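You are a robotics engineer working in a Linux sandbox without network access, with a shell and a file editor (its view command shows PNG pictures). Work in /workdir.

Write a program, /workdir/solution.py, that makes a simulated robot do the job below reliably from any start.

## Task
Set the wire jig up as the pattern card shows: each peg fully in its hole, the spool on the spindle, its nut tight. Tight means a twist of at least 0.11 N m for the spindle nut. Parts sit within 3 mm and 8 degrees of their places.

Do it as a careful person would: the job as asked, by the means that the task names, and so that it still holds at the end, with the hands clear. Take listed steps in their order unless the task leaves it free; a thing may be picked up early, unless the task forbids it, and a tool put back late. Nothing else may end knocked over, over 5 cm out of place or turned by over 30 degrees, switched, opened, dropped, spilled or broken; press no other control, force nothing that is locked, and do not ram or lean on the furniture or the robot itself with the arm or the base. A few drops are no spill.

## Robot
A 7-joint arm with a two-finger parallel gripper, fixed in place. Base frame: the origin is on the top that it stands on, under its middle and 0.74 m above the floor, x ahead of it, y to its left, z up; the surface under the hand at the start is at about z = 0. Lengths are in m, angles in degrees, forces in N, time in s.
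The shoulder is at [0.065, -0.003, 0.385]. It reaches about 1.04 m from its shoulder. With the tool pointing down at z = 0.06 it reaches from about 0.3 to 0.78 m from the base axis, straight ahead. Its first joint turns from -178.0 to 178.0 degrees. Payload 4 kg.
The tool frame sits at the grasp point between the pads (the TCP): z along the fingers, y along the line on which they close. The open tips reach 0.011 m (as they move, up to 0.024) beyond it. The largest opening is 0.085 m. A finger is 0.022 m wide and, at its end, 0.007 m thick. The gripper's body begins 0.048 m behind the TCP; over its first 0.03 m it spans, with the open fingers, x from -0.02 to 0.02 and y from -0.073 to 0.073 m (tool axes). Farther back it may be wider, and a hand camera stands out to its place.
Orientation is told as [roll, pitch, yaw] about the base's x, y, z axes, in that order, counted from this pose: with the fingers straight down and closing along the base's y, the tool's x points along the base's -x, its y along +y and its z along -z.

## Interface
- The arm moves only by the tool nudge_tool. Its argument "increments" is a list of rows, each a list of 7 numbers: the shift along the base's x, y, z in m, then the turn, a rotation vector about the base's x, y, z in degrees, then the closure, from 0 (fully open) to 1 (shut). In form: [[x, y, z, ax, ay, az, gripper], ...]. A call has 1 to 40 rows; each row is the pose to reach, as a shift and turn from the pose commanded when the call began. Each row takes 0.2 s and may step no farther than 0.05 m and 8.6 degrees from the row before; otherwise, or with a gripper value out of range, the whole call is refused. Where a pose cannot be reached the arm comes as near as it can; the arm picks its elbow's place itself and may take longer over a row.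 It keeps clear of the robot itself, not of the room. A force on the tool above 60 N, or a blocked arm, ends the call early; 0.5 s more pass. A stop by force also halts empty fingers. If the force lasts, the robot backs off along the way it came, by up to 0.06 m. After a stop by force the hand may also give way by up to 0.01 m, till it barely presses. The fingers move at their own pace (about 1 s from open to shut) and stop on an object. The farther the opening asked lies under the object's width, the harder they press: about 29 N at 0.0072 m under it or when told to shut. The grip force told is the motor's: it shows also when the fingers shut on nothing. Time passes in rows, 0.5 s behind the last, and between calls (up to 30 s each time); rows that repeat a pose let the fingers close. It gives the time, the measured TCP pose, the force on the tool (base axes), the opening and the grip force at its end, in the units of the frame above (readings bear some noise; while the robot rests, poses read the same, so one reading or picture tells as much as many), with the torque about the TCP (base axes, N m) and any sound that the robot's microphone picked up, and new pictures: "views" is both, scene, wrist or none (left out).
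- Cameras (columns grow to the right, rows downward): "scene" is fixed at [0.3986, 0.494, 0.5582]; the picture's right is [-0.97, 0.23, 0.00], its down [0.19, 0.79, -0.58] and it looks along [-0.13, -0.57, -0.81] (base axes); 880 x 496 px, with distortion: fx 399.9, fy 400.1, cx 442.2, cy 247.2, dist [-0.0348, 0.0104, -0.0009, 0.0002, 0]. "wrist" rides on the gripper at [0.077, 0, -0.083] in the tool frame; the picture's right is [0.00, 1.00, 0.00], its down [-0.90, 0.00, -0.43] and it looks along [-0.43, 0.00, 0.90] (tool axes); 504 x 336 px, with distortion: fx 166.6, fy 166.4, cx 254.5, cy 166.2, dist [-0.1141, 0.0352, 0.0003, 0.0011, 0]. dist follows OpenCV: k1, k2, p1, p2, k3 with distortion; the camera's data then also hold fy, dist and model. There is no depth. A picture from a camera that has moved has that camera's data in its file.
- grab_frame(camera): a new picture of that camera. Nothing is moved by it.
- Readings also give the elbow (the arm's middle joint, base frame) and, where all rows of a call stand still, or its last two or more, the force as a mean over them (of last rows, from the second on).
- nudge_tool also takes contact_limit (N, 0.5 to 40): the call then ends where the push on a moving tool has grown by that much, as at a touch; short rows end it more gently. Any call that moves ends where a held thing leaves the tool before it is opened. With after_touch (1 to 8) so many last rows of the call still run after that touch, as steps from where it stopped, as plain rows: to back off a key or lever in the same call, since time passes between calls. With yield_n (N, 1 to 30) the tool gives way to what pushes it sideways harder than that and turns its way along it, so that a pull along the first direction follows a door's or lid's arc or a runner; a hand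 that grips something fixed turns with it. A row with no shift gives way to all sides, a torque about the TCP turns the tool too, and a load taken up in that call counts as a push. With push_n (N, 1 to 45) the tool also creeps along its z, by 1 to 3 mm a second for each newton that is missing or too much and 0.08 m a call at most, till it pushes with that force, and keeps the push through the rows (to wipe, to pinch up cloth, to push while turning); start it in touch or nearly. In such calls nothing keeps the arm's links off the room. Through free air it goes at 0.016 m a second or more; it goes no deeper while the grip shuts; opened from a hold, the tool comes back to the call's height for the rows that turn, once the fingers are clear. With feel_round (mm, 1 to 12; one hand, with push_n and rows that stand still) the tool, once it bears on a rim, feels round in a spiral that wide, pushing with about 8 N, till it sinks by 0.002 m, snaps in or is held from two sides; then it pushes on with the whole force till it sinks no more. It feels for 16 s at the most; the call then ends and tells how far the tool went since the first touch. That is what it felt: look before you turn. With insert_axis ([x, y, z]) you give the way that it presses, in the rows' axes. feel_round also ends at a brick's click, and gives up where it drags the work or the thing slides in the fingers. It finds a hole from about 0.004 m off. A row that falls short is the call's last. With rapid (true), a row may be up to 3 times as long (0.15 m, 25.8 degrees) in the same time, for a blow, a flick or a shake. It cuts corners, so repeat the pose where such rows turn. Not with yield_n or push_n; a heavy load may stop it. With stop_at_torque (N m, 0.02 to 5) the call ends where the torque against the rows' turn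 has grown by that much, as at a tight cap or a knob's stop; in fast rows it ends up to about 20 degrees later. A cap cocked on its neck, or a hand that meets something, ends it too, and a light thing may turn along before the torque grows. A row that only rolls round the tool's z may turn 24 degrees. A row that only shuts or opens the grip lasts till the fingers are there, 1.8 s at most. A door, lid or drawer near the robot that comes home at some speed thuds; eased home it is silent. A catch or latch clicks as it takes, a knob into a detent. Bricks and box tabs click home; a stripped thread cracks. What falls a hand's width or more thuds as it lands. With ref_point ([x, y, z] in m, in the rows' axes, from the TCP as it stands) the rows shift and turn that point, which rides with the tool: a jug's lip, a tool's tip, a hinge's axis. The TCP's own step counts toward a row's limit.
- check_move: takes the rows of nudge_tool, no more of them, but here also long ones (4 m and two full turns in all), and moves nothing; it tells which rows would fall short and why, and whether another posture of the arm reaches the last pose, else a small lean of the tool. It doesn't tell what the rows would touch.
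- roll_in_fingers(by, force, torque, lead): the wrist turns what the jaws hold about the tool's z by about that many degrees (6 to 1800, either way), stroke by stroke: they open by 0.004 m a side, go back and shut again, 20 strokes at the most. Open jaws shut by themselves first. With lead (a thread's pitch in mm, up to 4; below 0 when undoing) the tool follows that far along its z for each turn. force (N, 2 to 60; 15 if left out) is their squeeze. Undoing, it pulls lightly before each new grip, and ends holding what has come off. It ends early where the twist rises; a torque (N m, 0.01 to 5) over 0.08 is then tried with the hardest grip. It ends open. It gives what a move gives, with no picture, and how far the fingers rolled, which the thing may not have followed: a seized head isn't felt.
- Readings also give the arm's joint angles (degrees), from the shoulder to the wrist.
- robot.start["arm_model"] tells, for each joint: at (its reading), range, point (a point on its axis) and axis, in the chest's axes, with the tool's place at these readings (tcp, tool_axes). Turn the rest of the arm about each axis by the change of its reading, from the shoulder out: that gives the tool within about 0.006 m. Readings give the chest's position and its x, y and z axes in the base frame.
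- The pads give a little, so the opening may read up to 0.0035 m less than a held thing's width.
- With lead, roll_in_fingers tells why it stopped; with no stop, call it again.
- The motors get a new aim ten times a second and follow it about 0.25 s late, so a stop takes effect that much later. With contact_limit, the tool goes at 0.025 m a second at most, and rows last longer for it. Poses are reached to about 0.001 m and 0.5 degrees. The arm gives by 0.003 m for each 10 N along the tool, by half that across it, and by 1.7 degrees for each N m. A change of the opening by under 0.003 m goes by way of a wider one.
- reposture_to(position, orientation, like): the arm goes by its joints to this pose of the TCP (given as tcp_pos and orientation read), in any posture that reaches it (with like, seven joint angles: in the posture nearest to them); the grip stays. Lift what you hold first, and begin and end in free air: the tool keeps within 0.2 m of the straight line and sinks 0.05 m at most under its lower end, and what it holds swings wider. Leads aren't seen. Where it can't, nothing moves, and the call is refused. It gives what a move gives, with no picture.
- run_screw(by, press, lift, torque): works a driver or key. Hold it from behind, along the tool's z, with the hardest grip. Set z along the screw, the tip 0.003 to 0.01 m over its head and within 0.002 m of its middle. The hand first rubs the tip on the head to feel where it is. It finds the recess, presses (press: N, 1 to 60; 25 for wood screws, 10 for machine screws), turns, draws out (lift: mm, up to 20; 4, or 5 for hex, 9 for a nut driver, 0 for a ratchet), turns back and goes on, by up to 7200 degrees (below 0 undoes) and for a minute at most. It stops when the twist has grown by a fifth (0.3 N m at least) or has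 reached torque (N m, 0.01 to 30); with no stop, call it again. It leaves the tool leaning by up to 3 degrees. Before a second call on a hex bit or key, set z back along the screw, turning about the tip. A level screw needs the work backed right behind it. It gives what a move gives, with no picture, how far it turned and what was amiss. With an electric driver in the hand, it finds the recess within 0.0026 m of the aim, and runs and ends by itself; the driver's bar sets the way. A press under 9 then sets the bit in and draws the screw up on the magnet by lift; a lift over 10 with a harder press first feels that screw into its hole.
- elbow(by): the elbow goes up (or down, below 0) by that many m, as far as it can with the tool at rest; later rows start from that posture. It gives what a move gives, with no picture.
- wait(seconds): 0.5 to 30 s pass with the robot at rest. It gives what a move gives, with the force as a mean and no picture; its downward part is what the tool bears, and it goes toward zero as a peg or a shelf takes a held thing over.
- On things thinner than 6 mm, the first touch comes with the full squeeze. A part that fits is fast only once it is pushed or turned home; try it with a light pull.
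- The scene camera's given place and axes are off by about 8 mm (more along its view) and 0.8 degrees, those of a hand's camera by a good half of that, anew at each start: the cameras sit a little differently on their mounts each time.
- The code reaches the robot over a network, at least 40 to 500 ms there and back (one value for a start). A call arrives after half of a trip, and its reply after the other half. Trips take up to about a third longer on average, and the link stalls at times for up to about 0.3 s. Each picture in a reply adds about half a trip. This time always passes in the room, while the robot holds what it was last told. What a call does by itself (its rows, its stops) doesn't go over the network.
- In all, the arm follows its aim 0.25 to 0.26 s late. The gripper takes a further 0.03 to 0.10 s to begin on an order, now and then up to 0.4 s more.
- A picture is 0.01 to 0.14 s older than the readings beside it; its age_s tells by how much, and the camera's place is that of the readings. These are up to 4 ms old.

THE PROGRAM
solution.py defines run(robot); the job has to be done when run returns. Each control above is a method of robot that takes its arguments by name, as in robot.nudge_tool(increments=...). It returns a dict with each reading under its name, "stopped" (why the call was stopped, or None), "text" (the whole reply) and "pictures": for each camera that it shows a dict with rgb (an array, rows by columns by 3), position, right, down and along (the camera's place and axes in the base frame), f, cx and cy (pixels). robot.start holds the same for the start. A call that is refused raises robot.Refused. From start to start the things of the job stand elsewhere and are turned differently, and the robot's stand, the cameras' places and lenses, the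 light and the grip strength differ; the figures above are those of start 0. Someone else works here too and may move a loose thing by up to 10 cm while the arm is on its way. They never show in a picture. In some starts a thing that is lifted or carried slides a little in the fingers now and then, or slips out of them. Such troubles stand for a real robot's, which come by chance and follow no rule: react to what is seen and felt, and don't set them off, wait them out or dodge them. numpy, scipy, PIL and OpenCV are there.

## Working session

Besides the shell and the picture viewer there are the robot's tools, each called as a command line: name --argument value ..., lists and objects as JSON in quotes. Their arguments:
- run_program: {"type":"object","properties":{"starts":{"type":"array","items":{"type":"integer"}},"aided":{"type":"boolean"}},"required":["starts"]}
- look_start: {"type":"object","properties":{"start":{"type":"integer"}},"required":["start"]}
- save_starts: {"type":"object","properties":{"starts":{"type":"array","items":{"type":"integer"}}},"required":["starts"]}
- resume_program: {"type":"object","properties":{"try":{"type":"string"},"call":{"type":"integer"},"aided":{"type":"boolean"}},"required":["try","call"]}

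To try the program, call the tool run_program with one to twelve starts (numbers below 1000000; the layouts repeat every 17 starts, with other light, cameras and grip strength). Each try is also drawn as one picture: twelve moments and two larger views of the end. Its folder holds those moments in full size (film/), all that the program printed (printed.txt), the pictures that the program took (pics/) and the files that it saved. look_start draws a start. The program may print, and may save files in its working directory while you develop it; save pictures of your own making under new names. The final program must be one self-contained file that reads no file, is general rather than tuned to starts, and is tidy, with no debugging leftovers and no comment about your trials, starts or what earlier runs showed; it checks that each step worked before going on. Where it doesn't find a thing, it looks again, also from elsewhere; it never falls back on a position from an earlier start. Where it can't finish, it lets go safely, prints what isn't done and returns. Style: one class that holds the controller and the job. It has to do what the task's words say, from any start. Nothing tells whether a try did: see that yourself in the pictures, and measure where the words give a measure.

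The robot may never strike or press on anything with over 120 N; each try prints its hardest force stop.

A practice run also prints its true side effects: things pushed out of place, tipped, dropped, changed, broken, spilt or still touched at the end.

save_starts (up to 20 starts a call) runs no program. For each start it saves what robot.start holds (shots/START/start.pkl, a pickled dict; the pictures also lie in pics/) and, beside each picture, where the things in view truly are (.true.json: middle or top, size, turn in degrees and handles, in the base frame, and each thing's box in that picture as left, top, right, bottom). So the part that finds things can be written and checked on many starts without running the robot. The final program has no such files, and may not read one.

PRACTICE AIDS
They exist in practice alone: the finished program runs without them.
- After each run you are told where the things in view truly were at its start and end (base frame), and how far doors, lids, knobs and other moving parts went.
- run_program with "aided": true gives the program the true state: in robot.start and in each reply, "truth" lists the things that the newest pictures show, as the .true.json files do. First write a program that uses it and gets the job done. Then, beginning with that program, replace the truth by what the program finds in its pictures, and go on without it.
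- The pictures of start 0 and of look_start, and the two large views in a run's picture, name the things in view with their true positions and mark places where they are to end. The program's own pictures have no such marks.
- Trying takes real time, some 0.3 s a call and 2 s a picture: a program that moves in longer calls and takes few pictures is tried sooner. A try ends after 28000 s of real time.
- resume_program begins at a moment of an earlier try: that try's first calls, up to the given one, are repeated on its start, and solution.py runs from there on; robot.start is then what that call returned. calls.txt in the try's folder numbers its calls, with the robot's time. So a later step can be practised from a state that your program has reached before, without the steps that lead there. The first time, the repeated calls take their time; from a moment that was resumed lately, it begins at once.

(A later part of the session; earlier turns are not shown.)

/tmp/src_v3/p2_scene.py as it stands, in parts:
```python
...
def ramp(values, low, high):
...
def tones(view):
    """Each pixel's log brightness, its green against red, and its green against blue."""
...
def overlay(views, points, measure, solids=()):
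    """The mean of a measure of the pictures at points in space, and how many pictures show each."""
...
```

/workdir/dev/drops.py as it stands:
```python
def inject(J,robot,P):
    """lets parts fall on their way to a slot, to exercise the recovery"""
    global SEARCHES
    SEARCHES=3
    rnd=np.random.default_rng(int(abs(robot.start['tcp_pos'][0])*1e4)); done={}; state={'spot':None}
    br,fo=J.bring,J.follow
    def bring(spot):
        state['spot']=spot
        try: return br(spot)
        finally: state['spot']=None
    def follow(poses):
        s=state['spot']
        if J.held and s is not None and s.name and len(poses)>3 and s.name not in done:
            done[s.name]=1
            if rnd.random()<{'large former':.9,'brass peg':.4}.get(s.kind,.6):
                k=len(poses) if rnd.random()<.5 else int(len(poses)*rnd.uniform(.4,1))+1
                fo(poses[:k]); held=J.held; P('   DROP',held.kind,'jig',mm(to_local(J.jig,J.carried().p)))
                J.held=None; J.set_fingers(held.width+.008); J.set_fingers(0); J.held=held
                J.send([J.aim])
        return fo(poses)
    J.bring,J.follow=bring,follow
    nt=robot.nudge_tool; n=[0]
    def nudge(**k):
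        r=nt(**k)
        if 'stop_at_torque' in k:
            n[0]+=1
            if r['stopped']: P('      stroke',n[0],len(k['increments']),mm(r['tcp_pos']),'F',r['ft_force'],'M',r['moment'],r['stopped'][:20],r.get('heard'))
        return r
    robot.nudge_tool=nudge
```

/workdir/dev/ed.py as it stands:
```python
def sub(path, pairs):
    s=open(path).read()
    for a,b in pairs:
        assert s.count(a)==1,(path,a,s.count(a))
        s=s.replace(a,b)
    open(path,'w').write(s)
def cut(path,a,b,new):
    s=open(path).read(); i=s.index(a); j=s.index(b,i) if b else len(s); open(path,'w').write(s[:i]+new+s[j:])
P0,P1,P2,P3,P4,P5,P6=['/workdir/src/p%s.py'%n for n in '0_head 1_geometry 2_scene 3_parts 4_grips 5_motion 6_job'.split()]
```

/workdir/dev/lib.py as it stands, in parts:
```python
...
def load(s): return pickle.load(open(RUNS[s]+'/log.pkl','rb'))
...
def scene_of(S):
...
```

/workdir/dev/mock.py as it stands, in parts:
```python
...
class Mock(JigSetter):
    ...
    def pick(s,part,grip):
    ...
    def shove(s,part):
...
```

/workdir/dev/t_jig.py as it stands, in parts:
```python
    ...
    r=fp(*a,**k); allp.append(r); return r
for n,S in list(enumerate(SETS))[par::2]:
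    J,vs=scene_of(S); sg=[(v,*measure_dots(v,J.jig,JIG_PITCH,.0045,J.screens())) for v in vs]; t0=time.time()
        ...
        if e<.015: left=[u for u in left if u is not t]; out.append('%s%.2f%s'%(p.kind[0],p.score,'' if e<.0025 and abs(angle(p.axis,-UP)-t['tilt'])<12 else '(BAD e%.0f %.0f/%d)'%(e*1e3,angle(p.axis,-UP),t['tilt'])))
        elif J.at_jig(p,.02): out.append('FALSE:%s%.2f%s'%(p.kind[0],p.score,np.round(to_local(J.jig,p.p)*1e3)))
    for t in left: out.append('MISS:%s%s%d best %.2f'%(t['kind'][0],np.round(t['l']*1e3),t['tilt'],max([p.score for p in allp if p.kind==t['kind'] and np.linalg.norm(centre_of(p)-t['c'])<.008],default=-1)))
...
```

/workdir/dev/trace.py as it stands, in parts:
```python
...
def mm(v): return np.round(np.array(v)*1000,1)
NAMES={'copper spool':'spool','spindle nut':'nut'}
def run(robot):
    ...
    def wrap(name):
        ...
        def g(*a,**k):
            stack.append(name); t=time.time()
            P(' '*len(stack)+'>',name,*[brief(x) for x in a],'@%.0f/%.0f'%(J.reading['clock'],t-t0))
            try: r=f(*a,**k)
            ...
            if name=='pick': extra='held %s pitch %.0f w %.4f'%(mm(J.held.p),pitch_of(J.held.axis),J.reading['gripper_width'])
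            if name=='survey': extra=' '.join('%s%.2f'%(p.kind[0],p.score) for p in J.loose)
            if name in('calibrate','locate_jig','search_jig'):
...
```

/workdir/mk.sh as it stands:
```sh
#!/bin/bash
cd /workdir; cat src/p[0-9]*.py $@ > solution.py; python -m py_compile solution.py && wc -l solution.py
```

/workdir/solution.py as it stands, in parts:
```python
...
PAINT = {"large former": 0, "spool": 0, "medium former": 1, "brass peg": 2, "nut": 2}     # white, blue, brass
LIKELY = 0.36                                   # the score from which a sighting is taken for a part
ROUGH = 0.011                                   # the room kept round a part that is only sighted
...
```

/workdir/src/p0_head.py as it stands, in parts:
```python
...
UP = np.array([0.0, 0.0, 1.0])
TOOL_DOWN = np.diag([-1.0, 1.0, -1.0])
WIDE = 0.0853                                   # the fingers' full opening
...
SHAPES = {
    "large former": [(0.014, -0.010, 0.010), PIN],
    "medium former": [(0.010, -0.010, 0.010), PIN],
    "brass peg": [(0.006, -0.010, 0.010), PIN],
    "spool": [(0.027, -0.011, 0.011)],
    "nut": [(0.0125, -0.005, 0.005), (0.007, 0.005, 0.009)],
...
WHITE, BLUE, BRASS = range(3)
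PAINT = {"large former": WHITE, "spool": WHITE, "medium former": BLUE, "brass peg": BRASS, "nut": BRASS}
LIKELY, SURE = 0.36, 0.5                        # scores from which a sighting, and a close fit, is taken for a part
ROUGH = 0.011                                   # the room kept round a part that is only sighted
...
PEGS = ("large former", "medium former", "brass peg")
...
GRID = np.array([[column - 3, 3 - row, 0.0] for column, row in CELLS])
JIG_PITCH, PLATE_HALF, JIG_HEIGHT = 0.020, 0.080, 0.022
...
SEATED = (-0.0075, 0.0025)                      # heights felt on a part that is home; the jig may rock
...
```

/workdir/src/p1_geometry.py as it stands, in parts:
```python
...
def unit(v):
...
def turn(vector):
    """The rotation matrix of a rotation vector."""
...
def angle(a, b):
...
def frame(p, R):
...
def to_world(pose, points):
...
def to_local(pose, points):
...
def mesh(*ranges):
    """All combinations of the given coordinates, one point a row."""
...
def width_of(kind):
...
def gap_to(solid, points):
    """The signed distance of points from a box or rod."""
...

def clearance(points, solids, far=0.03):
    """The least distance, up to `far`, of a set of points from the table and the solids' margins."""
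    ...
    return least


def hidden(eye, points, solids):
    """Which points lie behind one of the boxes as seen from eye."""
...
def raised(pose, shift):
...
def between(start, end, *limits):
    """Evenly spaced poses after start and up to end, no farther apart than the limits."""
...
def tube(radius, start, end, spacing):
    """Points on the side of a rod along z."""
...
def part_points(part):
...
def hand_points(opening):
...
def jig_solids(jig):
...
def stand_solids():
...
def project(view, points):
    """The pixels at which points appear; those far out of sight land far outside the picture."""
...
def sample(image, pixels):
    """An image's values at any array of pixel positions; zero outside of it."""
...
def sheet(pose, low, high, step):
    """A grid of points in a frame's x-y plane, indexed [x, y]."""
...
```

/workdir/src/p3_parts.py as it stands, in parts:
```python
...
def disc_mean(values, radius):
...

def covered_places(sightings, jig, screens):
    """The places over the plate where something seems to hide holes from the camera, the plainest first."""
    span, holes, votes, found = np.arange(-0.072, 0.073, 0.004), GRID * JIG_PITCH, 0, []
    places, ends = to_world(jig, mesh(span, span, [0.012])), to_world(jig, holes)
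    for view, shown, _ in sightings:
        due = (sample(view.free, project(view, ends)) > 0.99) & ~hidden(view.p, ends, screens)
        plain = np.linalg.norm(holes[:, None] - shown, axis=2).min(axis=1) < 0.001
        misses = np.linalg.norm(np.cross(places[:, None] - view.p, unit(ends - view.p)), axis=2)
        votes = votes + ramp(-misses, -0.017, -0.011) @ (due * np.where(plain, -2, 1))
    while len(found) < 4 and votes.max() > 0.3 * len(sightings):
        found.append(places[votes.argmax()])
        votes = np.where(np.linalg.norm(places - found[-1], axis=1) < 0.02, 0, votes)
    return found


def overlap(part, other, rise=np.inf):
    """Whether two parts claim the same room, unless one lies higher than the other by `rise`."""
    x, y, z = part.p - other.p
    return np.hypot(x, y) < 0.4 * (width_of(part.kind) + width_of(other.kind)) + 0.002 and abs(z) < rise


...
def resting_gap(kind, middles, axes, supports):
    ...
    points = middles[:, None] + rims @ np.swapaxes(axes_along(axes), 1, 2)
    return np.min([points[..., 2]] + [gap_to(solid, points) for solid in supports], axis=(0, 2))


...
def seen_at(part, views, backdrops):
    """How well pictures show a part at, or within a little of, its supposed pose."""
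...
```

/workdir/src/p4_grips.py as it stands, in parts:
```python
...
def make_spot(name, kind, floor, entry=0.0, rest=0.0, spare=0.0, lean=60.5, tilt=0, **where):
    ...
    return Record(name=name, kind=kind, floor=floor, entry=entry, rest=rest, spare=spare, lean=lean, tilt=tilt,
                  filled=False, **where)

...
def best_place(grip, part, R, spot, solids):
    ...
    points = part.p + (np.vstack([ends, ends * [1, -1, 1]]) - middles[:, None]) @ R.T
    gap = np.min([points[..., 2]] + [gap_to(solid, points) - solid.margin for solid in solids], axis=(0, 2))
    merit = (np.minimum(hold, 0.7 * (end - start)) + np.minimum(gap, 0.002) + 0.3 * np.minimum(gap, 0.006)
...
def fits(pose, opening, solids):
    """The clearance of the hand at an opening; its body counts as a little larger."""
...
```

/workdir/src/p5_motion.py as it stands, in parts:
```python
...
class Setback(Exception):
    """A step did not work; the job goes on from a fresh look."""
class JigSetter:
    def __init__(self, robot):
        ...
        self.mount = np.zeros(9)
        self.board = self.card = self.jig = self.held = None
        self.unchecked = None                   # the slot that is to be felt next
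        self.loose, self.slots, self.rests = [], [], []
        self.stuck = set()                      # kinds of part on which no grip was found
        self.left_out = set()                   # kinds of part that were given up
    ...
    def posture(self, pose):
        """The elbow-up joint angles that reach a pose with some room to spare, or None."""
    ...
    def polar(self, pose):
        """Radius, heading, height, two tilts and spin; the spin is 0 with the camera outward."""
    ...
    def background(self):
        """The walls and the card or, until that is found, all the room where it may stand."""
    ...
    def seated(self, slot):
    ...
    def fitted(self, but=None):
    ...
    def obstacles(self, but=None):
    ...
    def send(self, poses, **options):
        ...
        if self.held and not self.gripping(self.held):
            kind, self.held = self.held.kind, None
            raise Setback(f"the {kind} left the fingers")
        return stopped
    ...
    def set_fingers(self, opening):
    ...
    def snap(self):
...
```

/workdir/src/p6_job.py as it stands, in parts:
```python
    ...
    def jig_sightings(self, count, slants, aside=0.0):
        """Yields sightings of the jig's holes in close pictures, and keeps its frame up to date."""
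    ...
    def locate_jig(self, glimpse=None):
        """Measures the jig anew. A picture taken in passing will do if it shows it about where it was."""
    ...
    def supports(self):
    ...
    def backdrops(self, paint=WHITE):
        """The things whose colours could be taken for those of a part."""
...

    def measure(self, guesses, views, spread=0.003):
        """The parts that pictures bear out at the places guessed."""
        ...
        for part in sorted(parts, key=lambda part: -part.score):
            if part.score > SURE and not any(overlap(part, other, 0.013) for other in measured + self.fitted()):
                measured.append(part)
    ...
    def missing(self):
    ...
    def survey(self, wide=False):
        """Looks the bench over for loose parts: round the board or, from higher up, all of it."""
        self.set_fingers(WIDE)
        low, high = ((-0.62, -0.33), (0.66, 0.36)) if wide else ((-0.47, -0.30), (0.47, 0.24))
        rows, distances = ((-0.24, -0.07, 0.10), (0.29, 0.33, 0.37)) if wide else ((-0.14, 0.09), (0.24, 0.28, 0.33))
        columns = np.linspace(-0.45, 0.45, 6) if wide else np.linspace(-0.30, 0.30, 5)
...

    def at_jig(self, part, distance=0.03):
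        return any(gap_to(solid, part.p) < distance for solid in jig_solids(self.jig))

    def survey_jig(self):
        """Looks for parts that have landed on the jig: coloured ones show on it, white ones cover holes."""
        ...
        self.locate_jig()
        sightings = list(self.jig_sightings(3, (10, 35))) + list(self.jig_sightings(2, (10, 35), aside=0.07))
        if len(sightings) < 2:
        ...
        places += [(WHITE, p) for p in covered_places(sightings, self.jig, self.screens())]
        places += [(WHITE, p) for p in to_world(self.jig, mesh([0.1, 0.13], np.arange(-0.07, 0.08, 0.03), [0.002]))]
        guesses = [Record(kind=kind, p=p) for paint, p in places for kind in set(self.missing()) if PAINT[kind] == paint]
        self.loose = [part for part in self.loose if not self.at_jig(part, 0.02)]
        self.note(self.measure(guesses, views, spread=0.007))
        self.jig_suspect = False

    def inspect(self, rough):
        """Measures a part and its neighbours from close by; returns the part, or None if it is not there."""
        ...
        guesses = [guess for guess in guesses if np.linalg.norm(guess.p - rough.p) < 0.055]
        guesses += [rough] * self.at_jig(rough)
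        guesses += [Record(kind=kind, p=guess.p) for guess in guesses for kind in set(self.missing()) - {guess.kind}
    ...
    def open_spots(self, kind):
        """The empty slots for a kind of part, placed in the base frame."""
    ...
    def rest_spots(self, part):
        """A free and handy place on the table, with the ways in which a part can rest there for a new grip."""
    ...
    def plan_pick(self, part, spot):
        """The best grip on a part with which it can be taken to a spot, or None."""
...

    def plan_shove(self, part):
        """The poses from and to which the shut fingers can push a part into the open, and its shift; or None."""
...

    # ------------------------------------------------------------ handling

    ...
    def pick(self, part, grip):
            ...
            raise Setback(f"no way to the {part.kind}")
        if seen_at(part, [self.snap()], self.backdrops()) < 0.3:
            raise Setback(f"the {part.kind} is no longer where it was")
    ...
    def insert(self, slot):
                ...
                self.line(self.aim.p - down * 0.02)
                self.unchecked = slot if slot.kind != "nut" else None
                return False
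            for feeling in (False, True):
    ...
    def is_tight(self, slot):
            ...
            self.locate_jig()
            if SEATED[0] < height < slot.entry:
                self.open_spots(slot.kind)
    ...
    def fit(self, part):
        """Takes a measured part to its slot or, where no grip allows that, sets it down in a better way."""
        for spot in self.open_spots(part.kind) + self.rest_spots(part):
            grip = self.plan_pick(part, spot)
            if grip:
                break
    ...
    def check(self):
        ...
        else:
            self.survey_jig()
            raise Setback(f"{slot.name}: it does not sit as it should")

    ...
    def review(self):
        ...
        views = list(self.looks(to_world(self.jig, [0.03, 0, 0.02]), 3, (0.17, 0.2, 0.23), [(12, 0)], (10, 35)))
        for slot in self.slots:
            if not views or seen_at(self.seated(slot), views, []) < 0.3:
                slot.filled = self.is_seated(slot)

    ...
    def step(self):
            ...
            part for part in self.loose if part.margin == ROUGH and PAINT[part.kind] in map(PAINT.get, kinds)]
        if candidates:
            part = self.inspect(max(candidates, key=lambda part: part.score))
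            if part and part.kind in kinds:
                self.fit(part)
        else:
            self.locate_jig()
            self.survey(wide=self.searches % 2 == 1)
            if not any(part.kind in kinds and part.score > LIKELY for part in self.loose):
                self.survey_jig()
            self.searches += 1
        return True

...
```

```bash
sort -n /tmp/o1 /tmp/o2 | sed 's/  */ /g'; ps aux | grep python | head
```

```text
0 sur b0.60 l0.60 | rej 0.39 61s
1 sur b0.67 l0.59 | rej 0.23 69s
2 ins b1.08 | rej 0.00 11s
3 ins b0.88 | rej 0.00 7s
4 sur m0.82 l0.65 MISS:l[-69. 28. 15.]90 best -1.00 | rej 0.35 100s
5 ins m1.00 l0.79 l0.62 | rej 0.00 24s
6 ins l0.84 | rej 0.00 13s
7 ins l0.84 | rej 0.00 11s
8 sur m0.95 l0.61 | rej 0.44 97s
9 sur m0.83 l0.52 | rej 0.31 101s
10 sur m0.80 l0.53 | rej 0.39 99s
11 ins b0.91 m0.87 | rej 0.00 18s
12 ins b0.54 m0.91 | rej 0.00 8s
13 ins m0.77 | rej 0.00 4s
14 sur m0.75 b0.54(BAD e6 0/0) MISS:l[-67. 19. 14.]90 best -1.00 MISS:b[ -0. -20. 36.]0 best -1.00 | rej 0.43 98s
15 ins m0.88 MISS:b[ -1. -19. 5.]0 best 0.43 MISS:b[ 0. -20. 36.]0 best -1.00 | rej 0.00 9s
16 sur m0.89 l0.79 l0.57 MISS:b[ -1. -19. 5.]0 best 0.40 MISS:b[ 0. -20. 36.]0 best -1.00 | rej 0.38 102s
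17 ins l0.75 l0.66 MISS:b[ -1. -19. 5.]0 best -1.00 | rej 0.29 21s
18 sur m0.77 b0.71 l0.52 MISS:l[-67. 20. 14.]90 best -1.00 MISS:b[ 0. -19. 36.]0 best -1.00 MISS:b[ -0. -20. 5.]0 best -1.00 | rej 0.47 91s
19 ins b0.72 m0.81 l0.78 l0.51 MISS:b[ 0. -19. 36.]0 best -1.00 MISS:b[ -0. -20. 5.]0 best -1.00 | rej 0.32 31s
20 sur b0.83 b0.74 m0.68 b0.53(BAD e11 0/0) MISS:l[-29. 20. 14.]90 best 0.48 MISS:l[-67. 20. 14.]90 best -1.00 MISS:b[ -0. -19. 36.]0 best -1.00 | rej 0.46 112s
21 ins b0.80 b0.56(BAD e11 0/0) m0.75 l0.72 l0.57 MISS:b[ -0. -20. 36.]0 best -1.00 | rej 0.00 32s
22 ins l0.74 | rej 0.00 13s
23 ins b0.71 b0.69 b0.90 b0.86 l0.58(BAD e11 90/90) | rej 0.00 23s
24 ins b0.82 b0.83 m0.61 | rej 0.00 16s
25 ins b0.82 b0.87 | rej 0.00 11s
26 ins b0.82 m0.76 l0.70 l0.58 | rej 0.00 29s
27 ins b0.75 b0.82 m0.69 | rej 0.00 16s
28 ins b0.76 b0.82 m0.70 | rej 0.00 18s
29 sur b0.75 m0.66 l0.62 MISS:l[-67. 20. 14.]90 best -1.00 | rej 0.36 101s
30 ins b0.91 m0.74 | rej 0.00 11s
31 ins l0.86 | rej 0.00 11s
32 ins l0.83 | rej 0.00 18s
33 ins l0.84 | rej 0.00 12s
34 ins m0.65 l0.81 l0.66 | rej 0.00 34s
35 sur l0.78 m0.74 l0.56 | rej 0.44 80s
36 sur m0.78 l0.56 MISS:l[-67. 20. 14.]90 best -1.00 | rej 0.27 89s
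37 ins m0.86 l0.76 MISS:l[-34. 23. 14.]90 best 0.50 | rej 0.00 24s
38 sur s1.02 l0.75 m0.70 l0.60 FALSE:l0.57[109. 10. 12.] | rej 0.39 95s
39 ins s1.01 | rej 0.00 3s
41 ins MISS:l[-60. -48. 16.]0 best 0.45 | rej 0.00 4s
43 ins m1.15 | rej 0.00 7s
45 ins m1.11 b0.73 | rej 0.00 16s
47 ins m1.17 b0.69 | rej 0.00 15s
49 ins b1.01 | rej 0.00 6s
51 sur | rej 0.30 69s
53 sur n0.52(BAD e3 123/0) | rej 0.33 57s
55 sur b0.54 | rej 0.24 49s
57 sur b0.60 s0.54(BAD e3 15/19) | rej 0.36 49s
59 sur s0.66 b0.60(BAD e4 15/0) | rej 0.48 44s
agent     7216  0.0  0.0   4320  2652 ?        S    03:48   0:00 grep python
```

```bash
cd /workdir && pkill -f t_jig; cat > /tmp/e.py <<'EOF'
exec(open('/workdir/dev/ed.py').read())
cut(P3,'def covered_places(','def overlap(','''def covered_places(sightings, jig, screens):
    """Places on the jig where something seems to hide the plate's holes or the dark base, the plainest first."""
    span, holes, votes, found = np.arange(-0.076, 0.077, 0.004), GRID * JIG_PITCH, 0, []
    places, ends = to_world(jig, mesh(span, span, [0.012])), to_world(jig, holes)
    for view, shown, _ in sightings:
        due = (sample(view.free, project(view, ends)) > 0.99) & ~hidden(view.p, ends, screens)
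        plain = np.linalg.norm(holes[:, None] - shown, axis=2).min(axis=1) < 0.001
        misses = np.linalg.norm(np.cross(places[:, None] - view.p, unit(ends - view.p)), axis=2)
        votes = votes + ramp(-misses, -0.017, -0.011) @ (due * np.where(plain, -1.5, 1)) / len(sightings)
    base = sheet(raised(jig, -0.012 * UP), (0.09, -0.076), (0.142, 0.076), 0.004)
    light, count = overlay([view for view, _, _ in sightings], base, lambda view: tones(view)[..., 0], screens)
    light = disc_mean(np.maximum(light - np.percentile(np.where(count > 0, light, 9), 20), 0), 2.5)
    places, votes = np.vstack([places, base.reshape(-1, 3) + 0.012 * UP]), np.r_[votes, light.ravel()]
    while len(found) < 6 and votes.max() > 0.25:
        found.append(places[votes.argmax()])
        votes = np.where(np.linalg.norm(places - found[-1], axis=1) < 0.02, 0, votes)
    return found


''')
sub(P6,[('''        places += [(WHITE, p) for p in to_world(self.jig, mesh([0.1, 0.13], np.arange(-0.07, 0.08, 0.03), [0.002]))]
''','')])
EOF
python /tmp/e.py; sed -i "s/^for n,S in list(enumerate(SETS))\[par::2\]:/for n,S in [e for e in enumerate(SETS) if eval(sys.argv[2],dict(n=e[0],S=e[1]))][par::2]:/" dev/t_jig.py; C="n in (0,4,9,14,20,29,36,38,40,48,50,52,55,56,57,58,59)"; (python dev/t_jig.py 0 "$C" > /tmp/o1 2>&1 & python dev/t_jig.py 1 "$C"> /tmp/o2 2>&1; wait); sort -n /tmp/o1 /tmp/o2 | sed 's/  */ /g'
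```

```text
0 sur b0.60 l0.60 | rej 0.39 32s
4 sur m0.82 l0.65 MISS:l[-69. 28. 15.]90 best -1.00 | rej 0.36 41s
9 sur m0.83 l0.52 | rej 0.31 33s
14 sur l0.85 m0.75 b0.54(BAD e6 0/0) MISS:b[ -0. -20. 36.]0 best -1.00 | rej 0.43 55s
20 sur b0.83 l0.77 b0.74 m0.68 b0.53(BAD e11 0/0) MISS:l[-29. 20. 14.]90 best 0.48 MISS:b[ -0. -19. 36.]0 best -1.00 | rej 0.46 57s
29 sur b0.75 m0.66 l0.62 MISS:l[-67. 20. 14.]90 best -1.00 | rej 0.36 45s
36 sur m0.78 l0.56 MISS:l[-67. 20. 14.]90 best -1.00 | rej 0.34 33s
38 sur s1.02 m0.70 l0.60 MISS:l[-67. 20. 14.]90 best -1.00 | rej 0.31 39s
40 sur s0.70 l0.64 m0.63 MISS:l[-67. 20. 14.]90 best -1.00 | rej 0.00 41s
48 sur b0.65 b0.62 | rej 0.30 27s
50 sur | rej 0.06 6s
52 sur n0.69 | rej 0.32 11s
55 sur b0.54 | rej 0.41 28s
56 sur b0.65 | rej 0.27 22s
57 sur b0.60 s0.54(BAD e3 15/19) | rej 0.37 24s
58 sur b0.62 MISS:s[83. 24. 11.]19 best 0.40 | rej 0.36 26s
59 sur b0.60(BAD e4 15/0) MISS:s[84. 24. 12.]19 best -1.00 | rej 0.46 25s
```

```bash
cd /workdir && cat > /tmp/e.py <<'EOF'
exec(open('/workdir/dev/ed.py').read())
sub(P6,[('''    def measure(self, guesses, views, spread=0.003):''','''    def measure(self, guesses, views, spread=0.003, least=0.5):'''),
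('part.score > SURE and','part.score > least and'),
('spread=0.007))\n        self.jig_suspect = False\n','spread=0.007, least=0.44))\n'),
('''        self.set_fingers(WIDE)
        self.locate_jig()
        sightings = list(self.jig_sightings(3''','''        sightings = list(self.jig_sightings(3'''),
('[self.snap()], self.backdrops())','[self.snap()], self.backdrops(PAINT[part.kind]))'),
('''                self.unchecked = slot if slot.kind != "nut" else None
''','''                self.disturbed = True
'''),
('''            self.survey_jig()
            raise Setback(f"{slot.name}: it does not sit as it should")''','''            self.disturbed = True
            raise Setback(f"{slot.name}: it does not sit as it should")'''),
('''        if candidates:
            part = self.inspect(max(candidates, key=lambda part: part.score))
            if part and part.kind in kinds:
                self.fit(part)
        else:
            self.locate_jig()
            self.survey(wide=self.searches % 2 == 1)
            if not any(part.kind in kinds and part.score > LIKELY for part in self.loose):
                self.survey_jig()
            self.searches += 1
''','''        if candidates and not self.disturbed:
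            part = self.inspect(max(candidates, key=lambda part: part.score + self.on_jig(part)))
            if part and part.kind in kinds:
                self.fit(part)
        else:
            self.locate_jig()
            self.survey(wide=self.searches % 2 == 1 and not self.disturbed)
            self.survey_jig()
            self.searches, self.disturbed = self.searches + (not self.disturbed), False
'''),
('''    def at_jig(self, part, distance=0.03):
        return any(gap_to(solid, part.p) < distance for solid in jig_solids(self.jig))
''','''    def on_jig(self, part, margin=0.0):
        """Whether a part's middle lies over the jig, or within a margin of it."""
        x, y, _ = to_local(self.jig, part.p)
        return -margin < x + 0.083 < 0.233 + margin and abs(y) < 0.083 + margin
'''),
('if not self.at_jig(part, 0.02)]','if not self.on_jig(part)]'),
('[rough] * self.at_jig(rough)','[rough] * bool(self.on_jig(rough, 0.03))'),
('''        for slot in self.slots:
            if not views or seen_at(self.seated(slot), views, []) < 0.3:
''','''        for slot in self.slots:
            if slot.filled and (not views or seen_at(self.seated(slot), views, []) < 0.3):
'''),
('''        for spot in self.open_spots(part.kind) + self.rest_spots(part):
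            grip = self.plan_pick(part, spot)
''','''        slots = self.open_spots(part.kind)
        for slot in slots:
            x, y, z = to_local(slot, part.p)
            if np.hypot(x, y) < 0.004 and z < min(slot.entry - 0.003, 0.02) and slot.grip and angle(part.axis, -UP) < 25:
                self.loose, self.unchecked = [other for other in self.loose if other is not part], slot
                return
        for spot in slots + self.rest_spots(part):
            grip = self.plan_pick(part, spot)
''')])
sub(P5,[('''            kind, self.held = self.held.kind, None
''','''            kind, self.held, self.disturbed = self.held.kind, None, True
'''),
('''        self.loose, self.slots, self.rests = [], [], []
''','''        self.disturbed = False                  # whether something has fallen or was in the way
        self.loose, self.slots, self.rests = [], [], []
''')])
sub(P0,[('LIKELY, SURE = 0.36, 0.5                        # scores from which a sighting, and a close fit, is taken for a part','LIKELY = 0.36                                   # the score from which a sighting is taken for a part')])
EOF
python /tmp/e.py; sed -i 's/J.at_jig(p,.02)/J.on_jig(p,.02)/; s/<=SURE/<=.5/' dev/t_jig.py; grep -n "def fit" -A48 src/p6_job.py | sed -n 8,60p
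```

```text
469-                return
470-        for spot in slots + self.rest_spots(part):
471-            grip = self.plan_pick(part, spot)
472-            if grip:
473-                break
474-        else:
475-            if part.kind in self.stuck:
476-                self.shove(part)
477-            self.stuck.add(part.kind)
478-            part.score = LIKELY
479-            raise Setback(f"no grip was found on the {part.kind}")
480-        self.pick(part, grip)
481-        if not spot.name:
482-            self.set_down()
483-            self.setbacks += 1
484-            return
485-        if not self.insert(spot):
486-            raise Setback(f"{spot.name}: it did not go in")
487-        self.unchecked = spot
488-        if spot.kind == "nut":
489-            spot.grip, spot.tight, self.held = grip, False, None
490-            spot.tight = self.screw_down(spot, spot.rest)
491-        else:
492-            self.let_go(spot.R[:, 2], 0.04)
493-
494-    def check(self):
495-        """Makes sure of the part that was last let go in its slot; if it isn't there, looks for it nearby."""
496-        slot = self.unchecked
497-        slot.filled = self.is_tight(slot) if slot.kind == "nut" else self.is_seated(slot)
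498-        self.unchecked = None
499-        if slot.filled:
500-            self.setbacks = self.searches = 0
501-            self.stuck.clear()
502-        else:
503-            self.disturbed = True
504-            raise Setback(f"{slot.name}: it does not sit as it should")
505-
506-    def recover(self):
507-        """Gets the hand empty and clear of the parts."""
508-        with suppress(Setback):
509-            if self.held:
510-                self.line(self.aim.p + UP * np.clip(0.1 - self.aim.p[2], 0, 0.06))
```

```bash
cd /workdir && cat > /tmp/e.py <<'EOF'
exec(open('/workdir/dev/ed.py').read())
sub(P6,[('''        for slot in slots:
            x, y, z = to_local(slot, part.p)
            if np.hypot(x, y) < 0.004 and z < min(slot.entry - 0.003, 0.02) and slot.grip and angle(part.axis, -UP) < 25:
''','''        for slot in slots:
            x, y, z = to_local(slot, part.p)
            if np.hypot(x, y) < 0.004 and z < slot.rest + 0.004 and angle(part.axis, -UP) < 25:
'''),
('''        self.pick(part, grip)
        if not spot.name:''','''        spot.grip, spot.tight = grip, False
        self.pick(part, grip)
        if not spot.name:'''),
('''            spot.grip, spot.tight, self.held = grip, False, None
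''','''            self.held = None
'''),
('if SEATED[0] < height < slot.entry:','if SEATED[0] < height < slot.entry and slot.grip:')])
sub(P4,[('filled=False, **where','filled=False, tight=False, grip=None, **where')])
EOF
python /tmp/e.py; cat > dev/t_tight.py <<'EOF'
"""random fallen parts on / by the jig: is there a grip?"""
import sys; ARGS=sys.argv[1:]; sys.argv=sys.argv[:1]
exec(open('/workdir/dev/mock.py').read())
def fallen(seed):
    J=Mock(seed); r=np.random.default_rng(seed+1000); n=r.integers(0,11) 
    for s in J.slots[:n]: s.filled=True
    kind=J.slots[n].kind if n>8 else J.slots[r.integers(n,9)].kind
    fixed=J.supports(); rad=SHAPES[kind][0][0]
    J.loose=[p for p in J.loose if p.kind in ('spool','nut') and p.kind!=kind and p.kind in J.missing()]
    while 1:
        loc=np.r_[r.uniform(-.12,.18),r.uniform(-.12,.12),.06]; a=r.uniform(0,6.3); way=r.choice(3,p=[.8,.08,.12] if kind in PEGS else [.2,.4,.4])
        R=J.jig.R if J.on_jig(Record(p=to_world(J.jig,loc))) else np.eye(3)
        p=Record(kind=kind,p=to_world(J.jig,loc),axis=R@[np.array([np.cos(a),np.sin(a),0]),-UP,UP][way],margin=.0015,score=.9)
        while clearance(part_points(p),fixed)>.0004: p.p=p.p-UP*.0004
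        P=part_points(p); low=P[P[:,2]<P[:,2].min()+.002]
        under=clearance(np.array([p.p-R[:,2]*[rad,SHAPES[kind][-1][2],-SHAPES[kind][0][1]][way]]),[s for s in fixed if not s.round])
        if under>.0015 or clearance(P,stand_solids()+J.background())<.0002 and P[:,2].min()>.002: continue
        if way==0 and r.random()<.6:
            d=np.cross(p.axis,R[:,2]); q=Record(**vars(p))
            for k in range(60):
                q.p=q.p+d*.001
                if clearance(part_points(q)+UP*.001,fixed)<0: 
                    if clearance(np.array([q.p-R[:,2]*rad]),fixed)<.0015: p.p=q.p-d*.001
                    break
        return J,p,n
if __name__=='__main__' and ARGS:
  for seed in (range(int(ARGS[0]),int(ARGS[1])) if len(ARGS)==2 else map(int,ARGS[0].split(','))):
    J,p,n=fallen(seed); J.loose.append(p); t=time.time()
    for spot in J.open_spots(p.kind)+J.rest_spots(p):
        g=J.plan_pick(p,spot)
        if g: break
    t1=time.time(); sh='' if g else J.plan_shove(p)
    print(seed,n,p.kind[0],np.round(to_local(J.jig,p.p)*1e3),'%.0f'%angle(p.axis,-UP),('slot' if spot.name else 'rest') if g else 'NONE '+('shove' if sh else 'NOSHOVE'),'%.0fs %.0fs'%(t1-t,time.time()-t1),flush=True)
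EOF
(timeout 560 python dev/t_tight.py 0 60 > /tmp/o1 2>&1 & timeout 560 python dev/t_tight.py 60 120 > /tmp/o2 2>&1; wait); cat /tmp/o1 /tmp/o2 | sed 's/  */ /g' | grep -v -E 'slot|rest'; cat /tmp/o1 /tmp/o2 | grep -c slot;  cat /tmp/o1 /tmp/o2 | grep -c rest
```

```text
79 1 b [149. 88. -27.] 90 NONE NOSHOVE 20s 42s
87 5 b [-99. -18. -28.] 90 NONE shove 16s 10s
98 5 b [-9. 32. 6.] 90 NONE NOSHOVE 22s 76s
54
63
```

```bash
cd /workdir && cat > /tmp/e.py <<'EOF'
exec(open('/workdir/dev/ed.py').read())
cut(P6,'    def plan_shove(self','    # ------------------------------------------------------------ handling','''    def pushes(self, part, solids):
        """The ways and lengths by which a part is free to be pushed, those that end in the open first."""
        points, found = part_points(part), []
        ring = tube(width_of(part.kind) / 2 + 0.035, 0, 0, 0.006) + [*part.p[:2], points[:, 2].min() + 0.004]
        for way in (turn(heading * UP) @ self.board.R[:, 0] for heading in range(0, 360, 15)):
            for length in np.arange(0.01, 0.16, 0.01):
                if clearance(points + way * length + UP * 0.005, solids) < -0.002:
                    break
                cramped = np.mean(gap_to_any(solids, ring + way * length) < 0)
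                span = np.linalg.norm((part.p + way * length - self.shoulder)[:2])
                found.append((cramped + 2 * abs(length - 0.03) + 3 * max(abs(span - 0.5) - 0.2, 0)
                              + 0.02 * self.setbacks * self.random.random(), way, length))
        return [push[1:] for push in sorted(found, key=lambda push: push[0])]

    def plan_shove(self, part):
        """The poses from and to which the shut fingers can push a part into the open, and its shift; or None."""
        solids, points, tips = self.obstacles(but=part), part_points(part), hand_points(0.0)[0]
        nearby = [solid for solid in solids if gap_to(solid, part.p) < 0.06]
        floor, top = points[:, 2].min(), points[:, 2].max()
        across = np.cross(unit((part.p - self.shoulder) * [1, 1, 0]), UP)
        for way, length in self.pushes(part, solids)[:60]:
            side = np.cross(UP, way)
            for level, tilt, yaw in product((floor + 0.003, top - 0.005), (0, -20, 20, -40, 40), range(0, 360, 90)):
                R = turn(tilt * across) @ np.c_[way, side, UP] @ turn(yaw * UP) @ TOOL_DOWN
                fingers = tips @ R.T
                low = fingers[fingers[:, 2] < fingers[:, 2].min() + top - level]
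                p = (way * (np.min(points @ way) - np.max(low @ way) - 0.004) + UP * (level - low[:, 2].min())
                     + side * (part.p @ side - np.mean(low @ side)))
                for start in (frame(p + side * aside, R) for aside in (0, 0.004, -0.004, 0.008, -0.008)):
                    if clearance(fingers + start.p, nearby) > 0.001:
                        end = raised(start, way * (length + 0.004))
                        path = between(raised(start, UP * 0.07), start, 0.015) + between(start, end, 0.012)
                        if all(fits(pose, 0.0, solids) > 0.001 and self.posture(pose) for pose in path):
                            return start, end, way * length
        return None

''')
sub(P1,[('''def clearance(points''','''def gap_to_any(solids, points):
    """The distance of points from the table or the nearest of the solids' margins."""
    return np.min([points[..., 2]] + [gap_to(solid, points) - solid.margin for solid in solids], axis=0)


def clearance(points''')])
sub(P4,[('gap = np.min([points[..., 2]] + [gap_to(solid, points) - solid.margin for solid in solids], axis=(0, 2))','gap = gap_to_any(solids, points).min(axis=1)')])
sub(P3,[('return np.min([points[..., 2]] + [gap_to(solid, points) for solid in supports], axis=(0, 2))','return gap_to_any(supports, points).min(axis=1)')])
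EOF
python /tmp/e.py; python dev/t_tight.py 79,87,98 & cat > /tmp/a.py <<'EOF'
exec(open('/workdir/dev/lib.py').read())
SETS=pickle.load(open('dev/jigsets.pkl','rb'))
for n in (43,45,47):
    J,vs=scene_of(SETS[n]); t=[t for t in SETS[n]['T'] if t['kind'][0]=='m'][0]
    p=J.measure([Record(kind=t['kind'],p=t['c'])],vs)[0]; t0=time.time(); r=J.plan_shove(p)
    print(n,to_local(J.jig,p.p),p.axis@J.jig.R,r and (to_local(J.jig,r[0].p),r[2]@J.jig.R,J.polar(r[0])[3:]),time.time()-t0)
EOF
python /tmp/a.py; wait
```

```text
43 [-0.095  0.02  -0.012] [ 0.553 -0.833  0.003] (array([-0.094, -0.014,  0.017]), array([-0.  ,  0.09, -0.  ]), array([   0.   ,   -0.   , -115.903])) 0.36275267601013184
45 [-0.095  0.02  -0.012] [ 0.566 -0.825  0.003] (array([-0.095, -0.014,  0.017]), array([-0.  ,  0.09, -0.  ]), array([   0.   ,   -0.   , -115.961])) 0.31223368644714355
47 [-0.095  0.02  -0.012] [ 0.555 -0.832  0.003] (array([-0.095, -0.014,  0.017]), array([-0.  ,  0.09, -0.  ]), array([   0.   ,   -0.   , -115.923])) 0.28096461296081543
79 1 b [149.  88. -27.] 90 NONE NOSHOVE 21s 5s
87 5 b [-99. -18. -28.] 90 NONE shove 13s 7s
98 5 b [-9. 32.  6.] 90 NONE NOSHOVE 18s 11s
```

```bash
cd /workdir && python - <<'EOF'
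exec(open('/workdir/dev/ed.py').read())
sub('dev/trace.py',[("""            if name=='survey': extra""","""            if name=='survey_jig': extra=' '.join('%s%.2f%s%.0f'%(p.kind[0],p.score,np.round(to_local(J.jig,p.p)*1e3),angle(p.axis,-UP)) for p in J.loose if J.on_jig(p,.02))+' TRUE '+' '.join('%s%s%d'%(NAMES.get(t['name'],t['name'])[0],np.round(to_local(J.jig,t['centre'])*1e3),t['tilt']) for t in last['truth'] or [] if NAMES.get(t['name'],t['name']) in SHAPES and J.on_jig(Record(p=t['centre']),.02) and not any(np.linalg.norm(f.p-t['centre'])<.008 for f in J.fitted()))
            if name=='survey': extra""")])
sub('dev/drops.py',[("    nt=robot.nudge_tool;","""    ft=J.fit; shoved=set()
    def fit(part):
        if part.kind not in shoved and len(shoved)<2 and rnd.random()<.4:
            shoved.add(part.kind); J.shove(part); P('   shoved to',mm(part.p)); return
        return ft(part)
    J.fit=fit
    nt=robot.nudge_tool;"""),("if rnd.random()<.5 else int(len(poses)*rnd.uniform(.4,1))+1","if rnd.random()<.25 else int(len(poses)*rnd.uniform(.6,1))+1"),("SEARCHES=3","SEARCHES=4")])
EOF
./mk.sh dev/trace.py dev/drops.py && python dev/mock.py 150 151
```

```text
1916 solution.py
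OK  150 L8 36s spindle r 0.38 reps 0 b0>-10 b0>10 m3>-0 l0>0 m0>0 b0>0 b0>0 b0>0 l0>0 s18>-10 n0>0 arc90
```

run_program --starts '[154,157,160,161,163,168]' --aided true

```text
start 154: the program ran to its end; ended at 1855 s after 858 calls; force stops 0; side effects: none; picture: runs/018_start154/film.png
truly, at the start (base frame, m): wire jig middle [0.482, 0.113, 0.035], turned 49.0 degrees; large former middle [0.557, 0.355, 0.028], turned 68.0 degrees; large former middle [0.547, 0.426, 0.016], turned -170.0 degrees; medium former middle [0.709, 0.407, 0.016], turned -135.0 degrees; medium former middle [0.412, 0.257, 0.016], turned 18.0 degrees; brass peg middle [0.619, 0.423, 0.016], turned 120.0 degrees; brass peg middle [0.484, 0.339, 0.016], turned -124.0 degrees; brass peg middle [0.413, 0.199, 0.028], turned -137.0 degrees; brass peg middle [0.523, 0.291, 0.028], turned -127.0 degrees; brass peg middle [0.66, 0.358, 0.028], turned -138.0 degrees; copper spool middle [0.334, -0.09, 0.023], turned 48.0 degrees; spindle nut middle [0.344, 0.189, 0.007], turned 136.0 degrees
truly, at the end (base frame, m): wire jig middle [0.482, 0.113, 0.035], turned 49.0 degrees; large former middle [0.471, 0.131, 0.039], turned 66.0 degrees; large former middle [0.418, 0.071, 0.039], turned 165.0 degrees; medium former middle [0.463, 0.032, 0.039], turned -161.0 degrees; medium former middle [0.516, 0.091, 0.039], turned -8.0 degrees; brass peg middle [0.475, 0.075, 0.039], turned 30.0 degrees; brass peg middle [0.402, 0.113, 0.039], turned -151.0 degrees; brass peg middle [0.445, 0.102, 0.039], turned -103.0 degrees; brass peg middle [0.504, 0.048, 0.039], turned -169.0 degrees; brass peg middle [0.428, 0.143, 0.039], turned -160.0 degrees; copper spool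 middle [0.521, 0.187, 0.033], turned 32.0 degrees; spindle nut middle [0.521, 0.188, 0.053], turned 131.0 degrees; jig parts board middle [0.478, 0.144, 0.013], turned -135.0 degrees; jig pattern card middle [0.66, -0.041, 0.133], turned -130.0 degrees
Setback: the large former left the fingers.
Setback: the large former left the fingers.
Setback: the brass peg left the fingers.
Setback: the brass peg left the fingers.
Setback: the spool left the fingers.
The jig is set up as the card shows.

start 157: the program ran to its end; ended at 2010 s after 933 calls; force stops 0; side effects: none; picture: runs/018_start157/film.png
truly, at the start (base frame, m): wire jig middle [0.49, 0.156, 0.035], turned -135.0 degrees; large former middle [0.698, 0.248, 0.028], turned -150.0 degrees; large former middle [0.745, 0.409, 0.016], turned 59.0 degrees; medium former middle [0.648, 0.271, 0.028], turned -92.0 degrees; medium former middle [0.678, 0.472, 0.016], turned -128.0 degrees; brass peg middle [0.611, 0.39, 0.028], turned -63.0 degrees; brass peg middle [0.371, 0.214, 0.016], turned 139.0 degrees; brass peg middle [0.662, 0.437, 0.028], turned -80.0 degrees; brass peg middle [0.523, 0.314, 0.028], turned 144.0 degrees; brass peg middle [0.51, 0.346, 0.016], turned -3.0 degrees; copper spool middle [0.368, -0.072, 0.023], turned 168.0 degrees; spindle nut middle [0.356, 0.063, 0.019], turned 28.0 degrees; jig parts board middle [0.513, 0.18, 0.013], turned -135.0 degrees
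truly, at the end (base frame, m): wire jig middle [0.489, 0.155, 0.035], turned -135.0 degrees; large former middle [0.556, 0.193, 0.039], turned -179.0 degrees; large former middle [0.499, 0.137, 0.039], turned 78.0 degrees; medium former middle [0.456, 0.179, 0.039], turned -92.0 degrees; medium former middle [0.513, 0.235, 0.039], turned -146.0 degrees; brass peg middle [0.541, 0.122, 0.039], turned -87.0 degrees; brass peg middle [0.47, 0.222, 0.039], turned 124.0 degrees; brass peg middle [0.499, 0.193, 0.039], turned 98.0 degrees; brass peg middle [0.527, 0.165, 0.039], turned 129.0 degrees; brass peg middle [0.57, 0.151, 0.039], turned -18.0 degrees; copper spool middle [0.446, 0.083, 0.033], turned -176.0 degrees; spindle nut middle [0.446, 0.084, 0.053], turned 88.0 degrees; jig parts board middle [0.513, 0.179, 0.013], turned -135.0 degrees; jig pattern card middle [0.675, -0.035, 0.133], turned -125.0 degrees
Setback: the large former left the fingers.
Setback: the large former left the fingers.
Setback: the brass peg left the fingers.
Setback: the nut left the fingers.
The jig is set up as the card shows.

start 160: the program ran to its end; ended at 2277 s after 971 calls; force stops 0; side effects: none; picture: runs/018_start160/film.png
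truly, at the start (base frame, m): wire jig middle [0.644, 0.236, 0.035], turned 0.0 degrees; large former middle [0.508, 0.1, 0.016], turned -31.0 degrees; large former middle [0.415, 0.118, 0.016], turned 126.0 degrees; medium former middle [0.354, 0.325, 0.028], turned 0.0 degrees; medium former middle [0.488, 0.198, 0.03], turned 65.0 degrees; brass peg middle [0.37, 0.116, 0.006], turned 15.0 degrees; brass peg middle [0.335, 0.371, 0.016], turned 156.0 degrees; brass peg middle [0.368, 0.096, 0.016], turned 121.0 degrees; brass peg middle [0.328, 0.107, 0.016], turned 4.0 degrees; brass peg middle [0.721, 0.105, 0.016], turned -111.0 degrees; copper spool middle [0.868, 0.202, 0.023], turned -56.0 degrees; spindle nut middle [0.569, 0.109, 0.007], turned 171.0 degrees; jig parts board middle [0.61, 0.236, 0.013], turned 0.0 degrees; jig pattern card middle [0.609, 0.478, 0.133], turned -9.0 degrees
truly, at the end (base frame, m): wire jig middle [0.644, 0.236, 0.035], turned 0.0 degrees; large former middle [0.57, 0.257, 0.039], turned 44.0 degrees; large former middle [0.651, 0.257, 0.039], turned 109.0 degrees; medium former middle [0.65, 0.196, 0.039], turned -23.0 degrees; medium former middle [0.571, 0.196, 0.039], turned 59.0 degrees; brass peg middle [0.61, 0.177, 0.039], turned 153.0 degrees; brass peg middle [0.61, 0.257, 0.039], turned 172.0 degrees; brass peg middle [0.59, 0.296, 0.039], turned -41.0 degrees; brass peg middle [0.631, 0.296, 0.039], turned -20.0 degrees; brass peg middle [0.611, 0.217, 0.039], turned 145.0 degrees; copper spool middle [0.726, 0.256, 0.033], turned -43.0 degrees; spindle nut middle [0.725, 0.256, 0.053], turned -166.0 degrees; jig parts board middle [0.61, 0.236, 0.013], turned 0.0 degrees; jig pattern card middle [0.609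, 0.478, 0.133], turned -9.0 degrees
Setback: the large former left the fingers.
Setback: the large former left the fingers.
Setback: the brass peg left the fingers.
Setback: the brass peg left the fingers.
Setback: the brass peg left the fingers.
Setback: the brass peg left the fingers.
Setback: the spool left the fingers.
The jig is set up as the card shows.

start 161: the simulator could not run this start; take another

start 163: the program ran to its end; ended at 2792 s after 1189 calls; force stops 0; side effects: none; picture: runs/018_start163/film.png
truly, at the start (base frame, m): wire jig middle [0.384, 0.191, 0.035], turned -135.0 degrees; large former middle [0.704, 0.346, 0.016], turned -81.0 degrees; large former middle [0.424, 0.449, 0.016], turned -91.0 degrees; medium former middle [0.66, 0.462, 0.016], turned 96.0 degrees; medium former middle [0.399, 0.388, 0.016], turned 5.0 degrees; brass peg middle [0.592, 0.438, 0.028], turned 20.0 degrees; brass peg middle [0.549, 0.405, 0.028], turned 138.0 degrees; brass peg middle [0.555, 0.496, 0.016], turned -142.0 degrees; brass peg middle [0.64, 0.295, 0.016], turned -36.0 degrees; brass peg middle [0.596, 0.49, 0.016], turned -76.0 degrees; copper spool middle [0.225, 0.225, 0.011], turned 16.0 degrees; spindle nut middle [0.204, -0.033, 0.007], turned 20.0 degrees; jig parts board middle [0.407, 0.215, 0.013], turned -135.0 degrees
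truly, at the end (base frame, m): wire jig middle [0.384, 0.188, 0.035], turned -135.0 degrees; large former middle [0.394, 0.169, 0.039], turned 52.0 degrees; large former middle [0.449, 0.226, 0.039], turned -101.0 degrees; medium former middle [0.407, 0.269, 0.039], turned 85.0 degrees; medium former middle [0.351, 0.211, 0.039], turned 64.0 degrees; brass peg middle [0.464, 0.184, 0.039], turned -14.0 degrees; brass peg middle [0.365, 0.254, 0.039], turned 139.0 degrees; brass peg middle [0.393, 0.226, 0.039], turned -160.0 degrees; brass peg middle [0.422, 0.198, 0.039], turned 24.0 degrees; brass peg middle [0.452, 0.178, 0.04], turned -180.0 degrees; copper spool middle [0.341, 0.117, 0.033], turned -59.0 degrees; spindle nut middle [0.341, 0.116, 0.053], turned 71.0 degrees; jig parts board middle [0.407, 0.214, 0.013], turned -135.0 degrees; jig pattern card middle [0.585, -0.001, 0.133], turned -136.0 degrees
Setback: the large former left the fingers.
Setback: the large former left the fingers.
Setback: the brass peg left the fingers.
Setback: the large former left the fingers.
Setback: the brass peg left the fingers.
Setback: the brass peg left the fingers.
Setback: the spool left the fingers.
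Not done: brass peg in E1

start 168: the program ran to its end; ended at 1645 s after 769 calls; force stops 0; side effects: none; picture: runs/018_start168/film.png
truly, at the start (base frame, m): wire jig middle [0.378, 0.173, 0.035], turned 128.0 degrees; large former middle [0.748, 0.348, 0.016], turned 174.0 degrees; large former middle [0.704, 0.381, 0.016], turned -166.0 degrees; medium former middle [0.646, 0.433, 0.016], turned -117.0 degrees; medium former middle [0.679, 0.125, 0.016], turned 165.0 degrees; brass peg middle [0.524, 0.354, 0.016], turned -112.0 degrees; brass peg middle [0.588, 0.228, 0.028], turned -19.0 degrees; brass peg middle [0.47, 0.291, 0.016], turned -1.0 degrees; brass peg middle [0.582, 0.195, 0.03], turned -53.0 degrees; brass peg middle [0.435, 0.282, 0.016], turned 80.0 degrees; copper spool middle [0.271, -0.101, 0.011], turned -72.0 degrees; spindle nut middle [0.568, 0.115, 0.019], turned -16.0 degrees; jig parts board middle [0.478, 0.144, 0.013], turned -135.0 degrees
truly, at the end (base frame, m): wire jig middle [0.377, 0.173, 0.035], turned 128.0 degrees; large former middle [0.406, 0.103, 0.039], turned 157.0 degrees; large former middle [0.357, 0.166, 0.039], turned 26.0 degrees; medium former middle [0.454, 0.14, 0.039], turned -146.0 degrees; medium former middle [0.405, 0.203, 0.039], turned 58.0 degrees; brass peg middle [0.445, 0.184, 0.039], turned -119.0 degrees; brass peg middle [0.338, 0.126, 0.039], turned -11.0 degrees; brass peg middle [0.414, 0.159, 0.039], turned 23.0 degrees; brass peg middle [0.362, 0.094, 0.039], turned -70.0 degrees; brass peg middle [0.382, 0.134, 0.039], turned 74.0 degrees; copper spool middle [0.312, 0.226, 0.033], turned -6.0 degrees; spindle nut middle [0.312, 0.225, 0.053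], turned 15.0 degrees; jig parts board middle [0.478, 0.144, 0.013], turned -135.0 degrees; jig pattern card middle [0.65, -0.072, 0.133], turned -134.0 degrees
Setback: the large former left the fingers.
Setback: the large former left the fingers.
Setback: the medium former left the fingers.
Setback: the spool left the fingers.
The jig is set up as the card shows.
```

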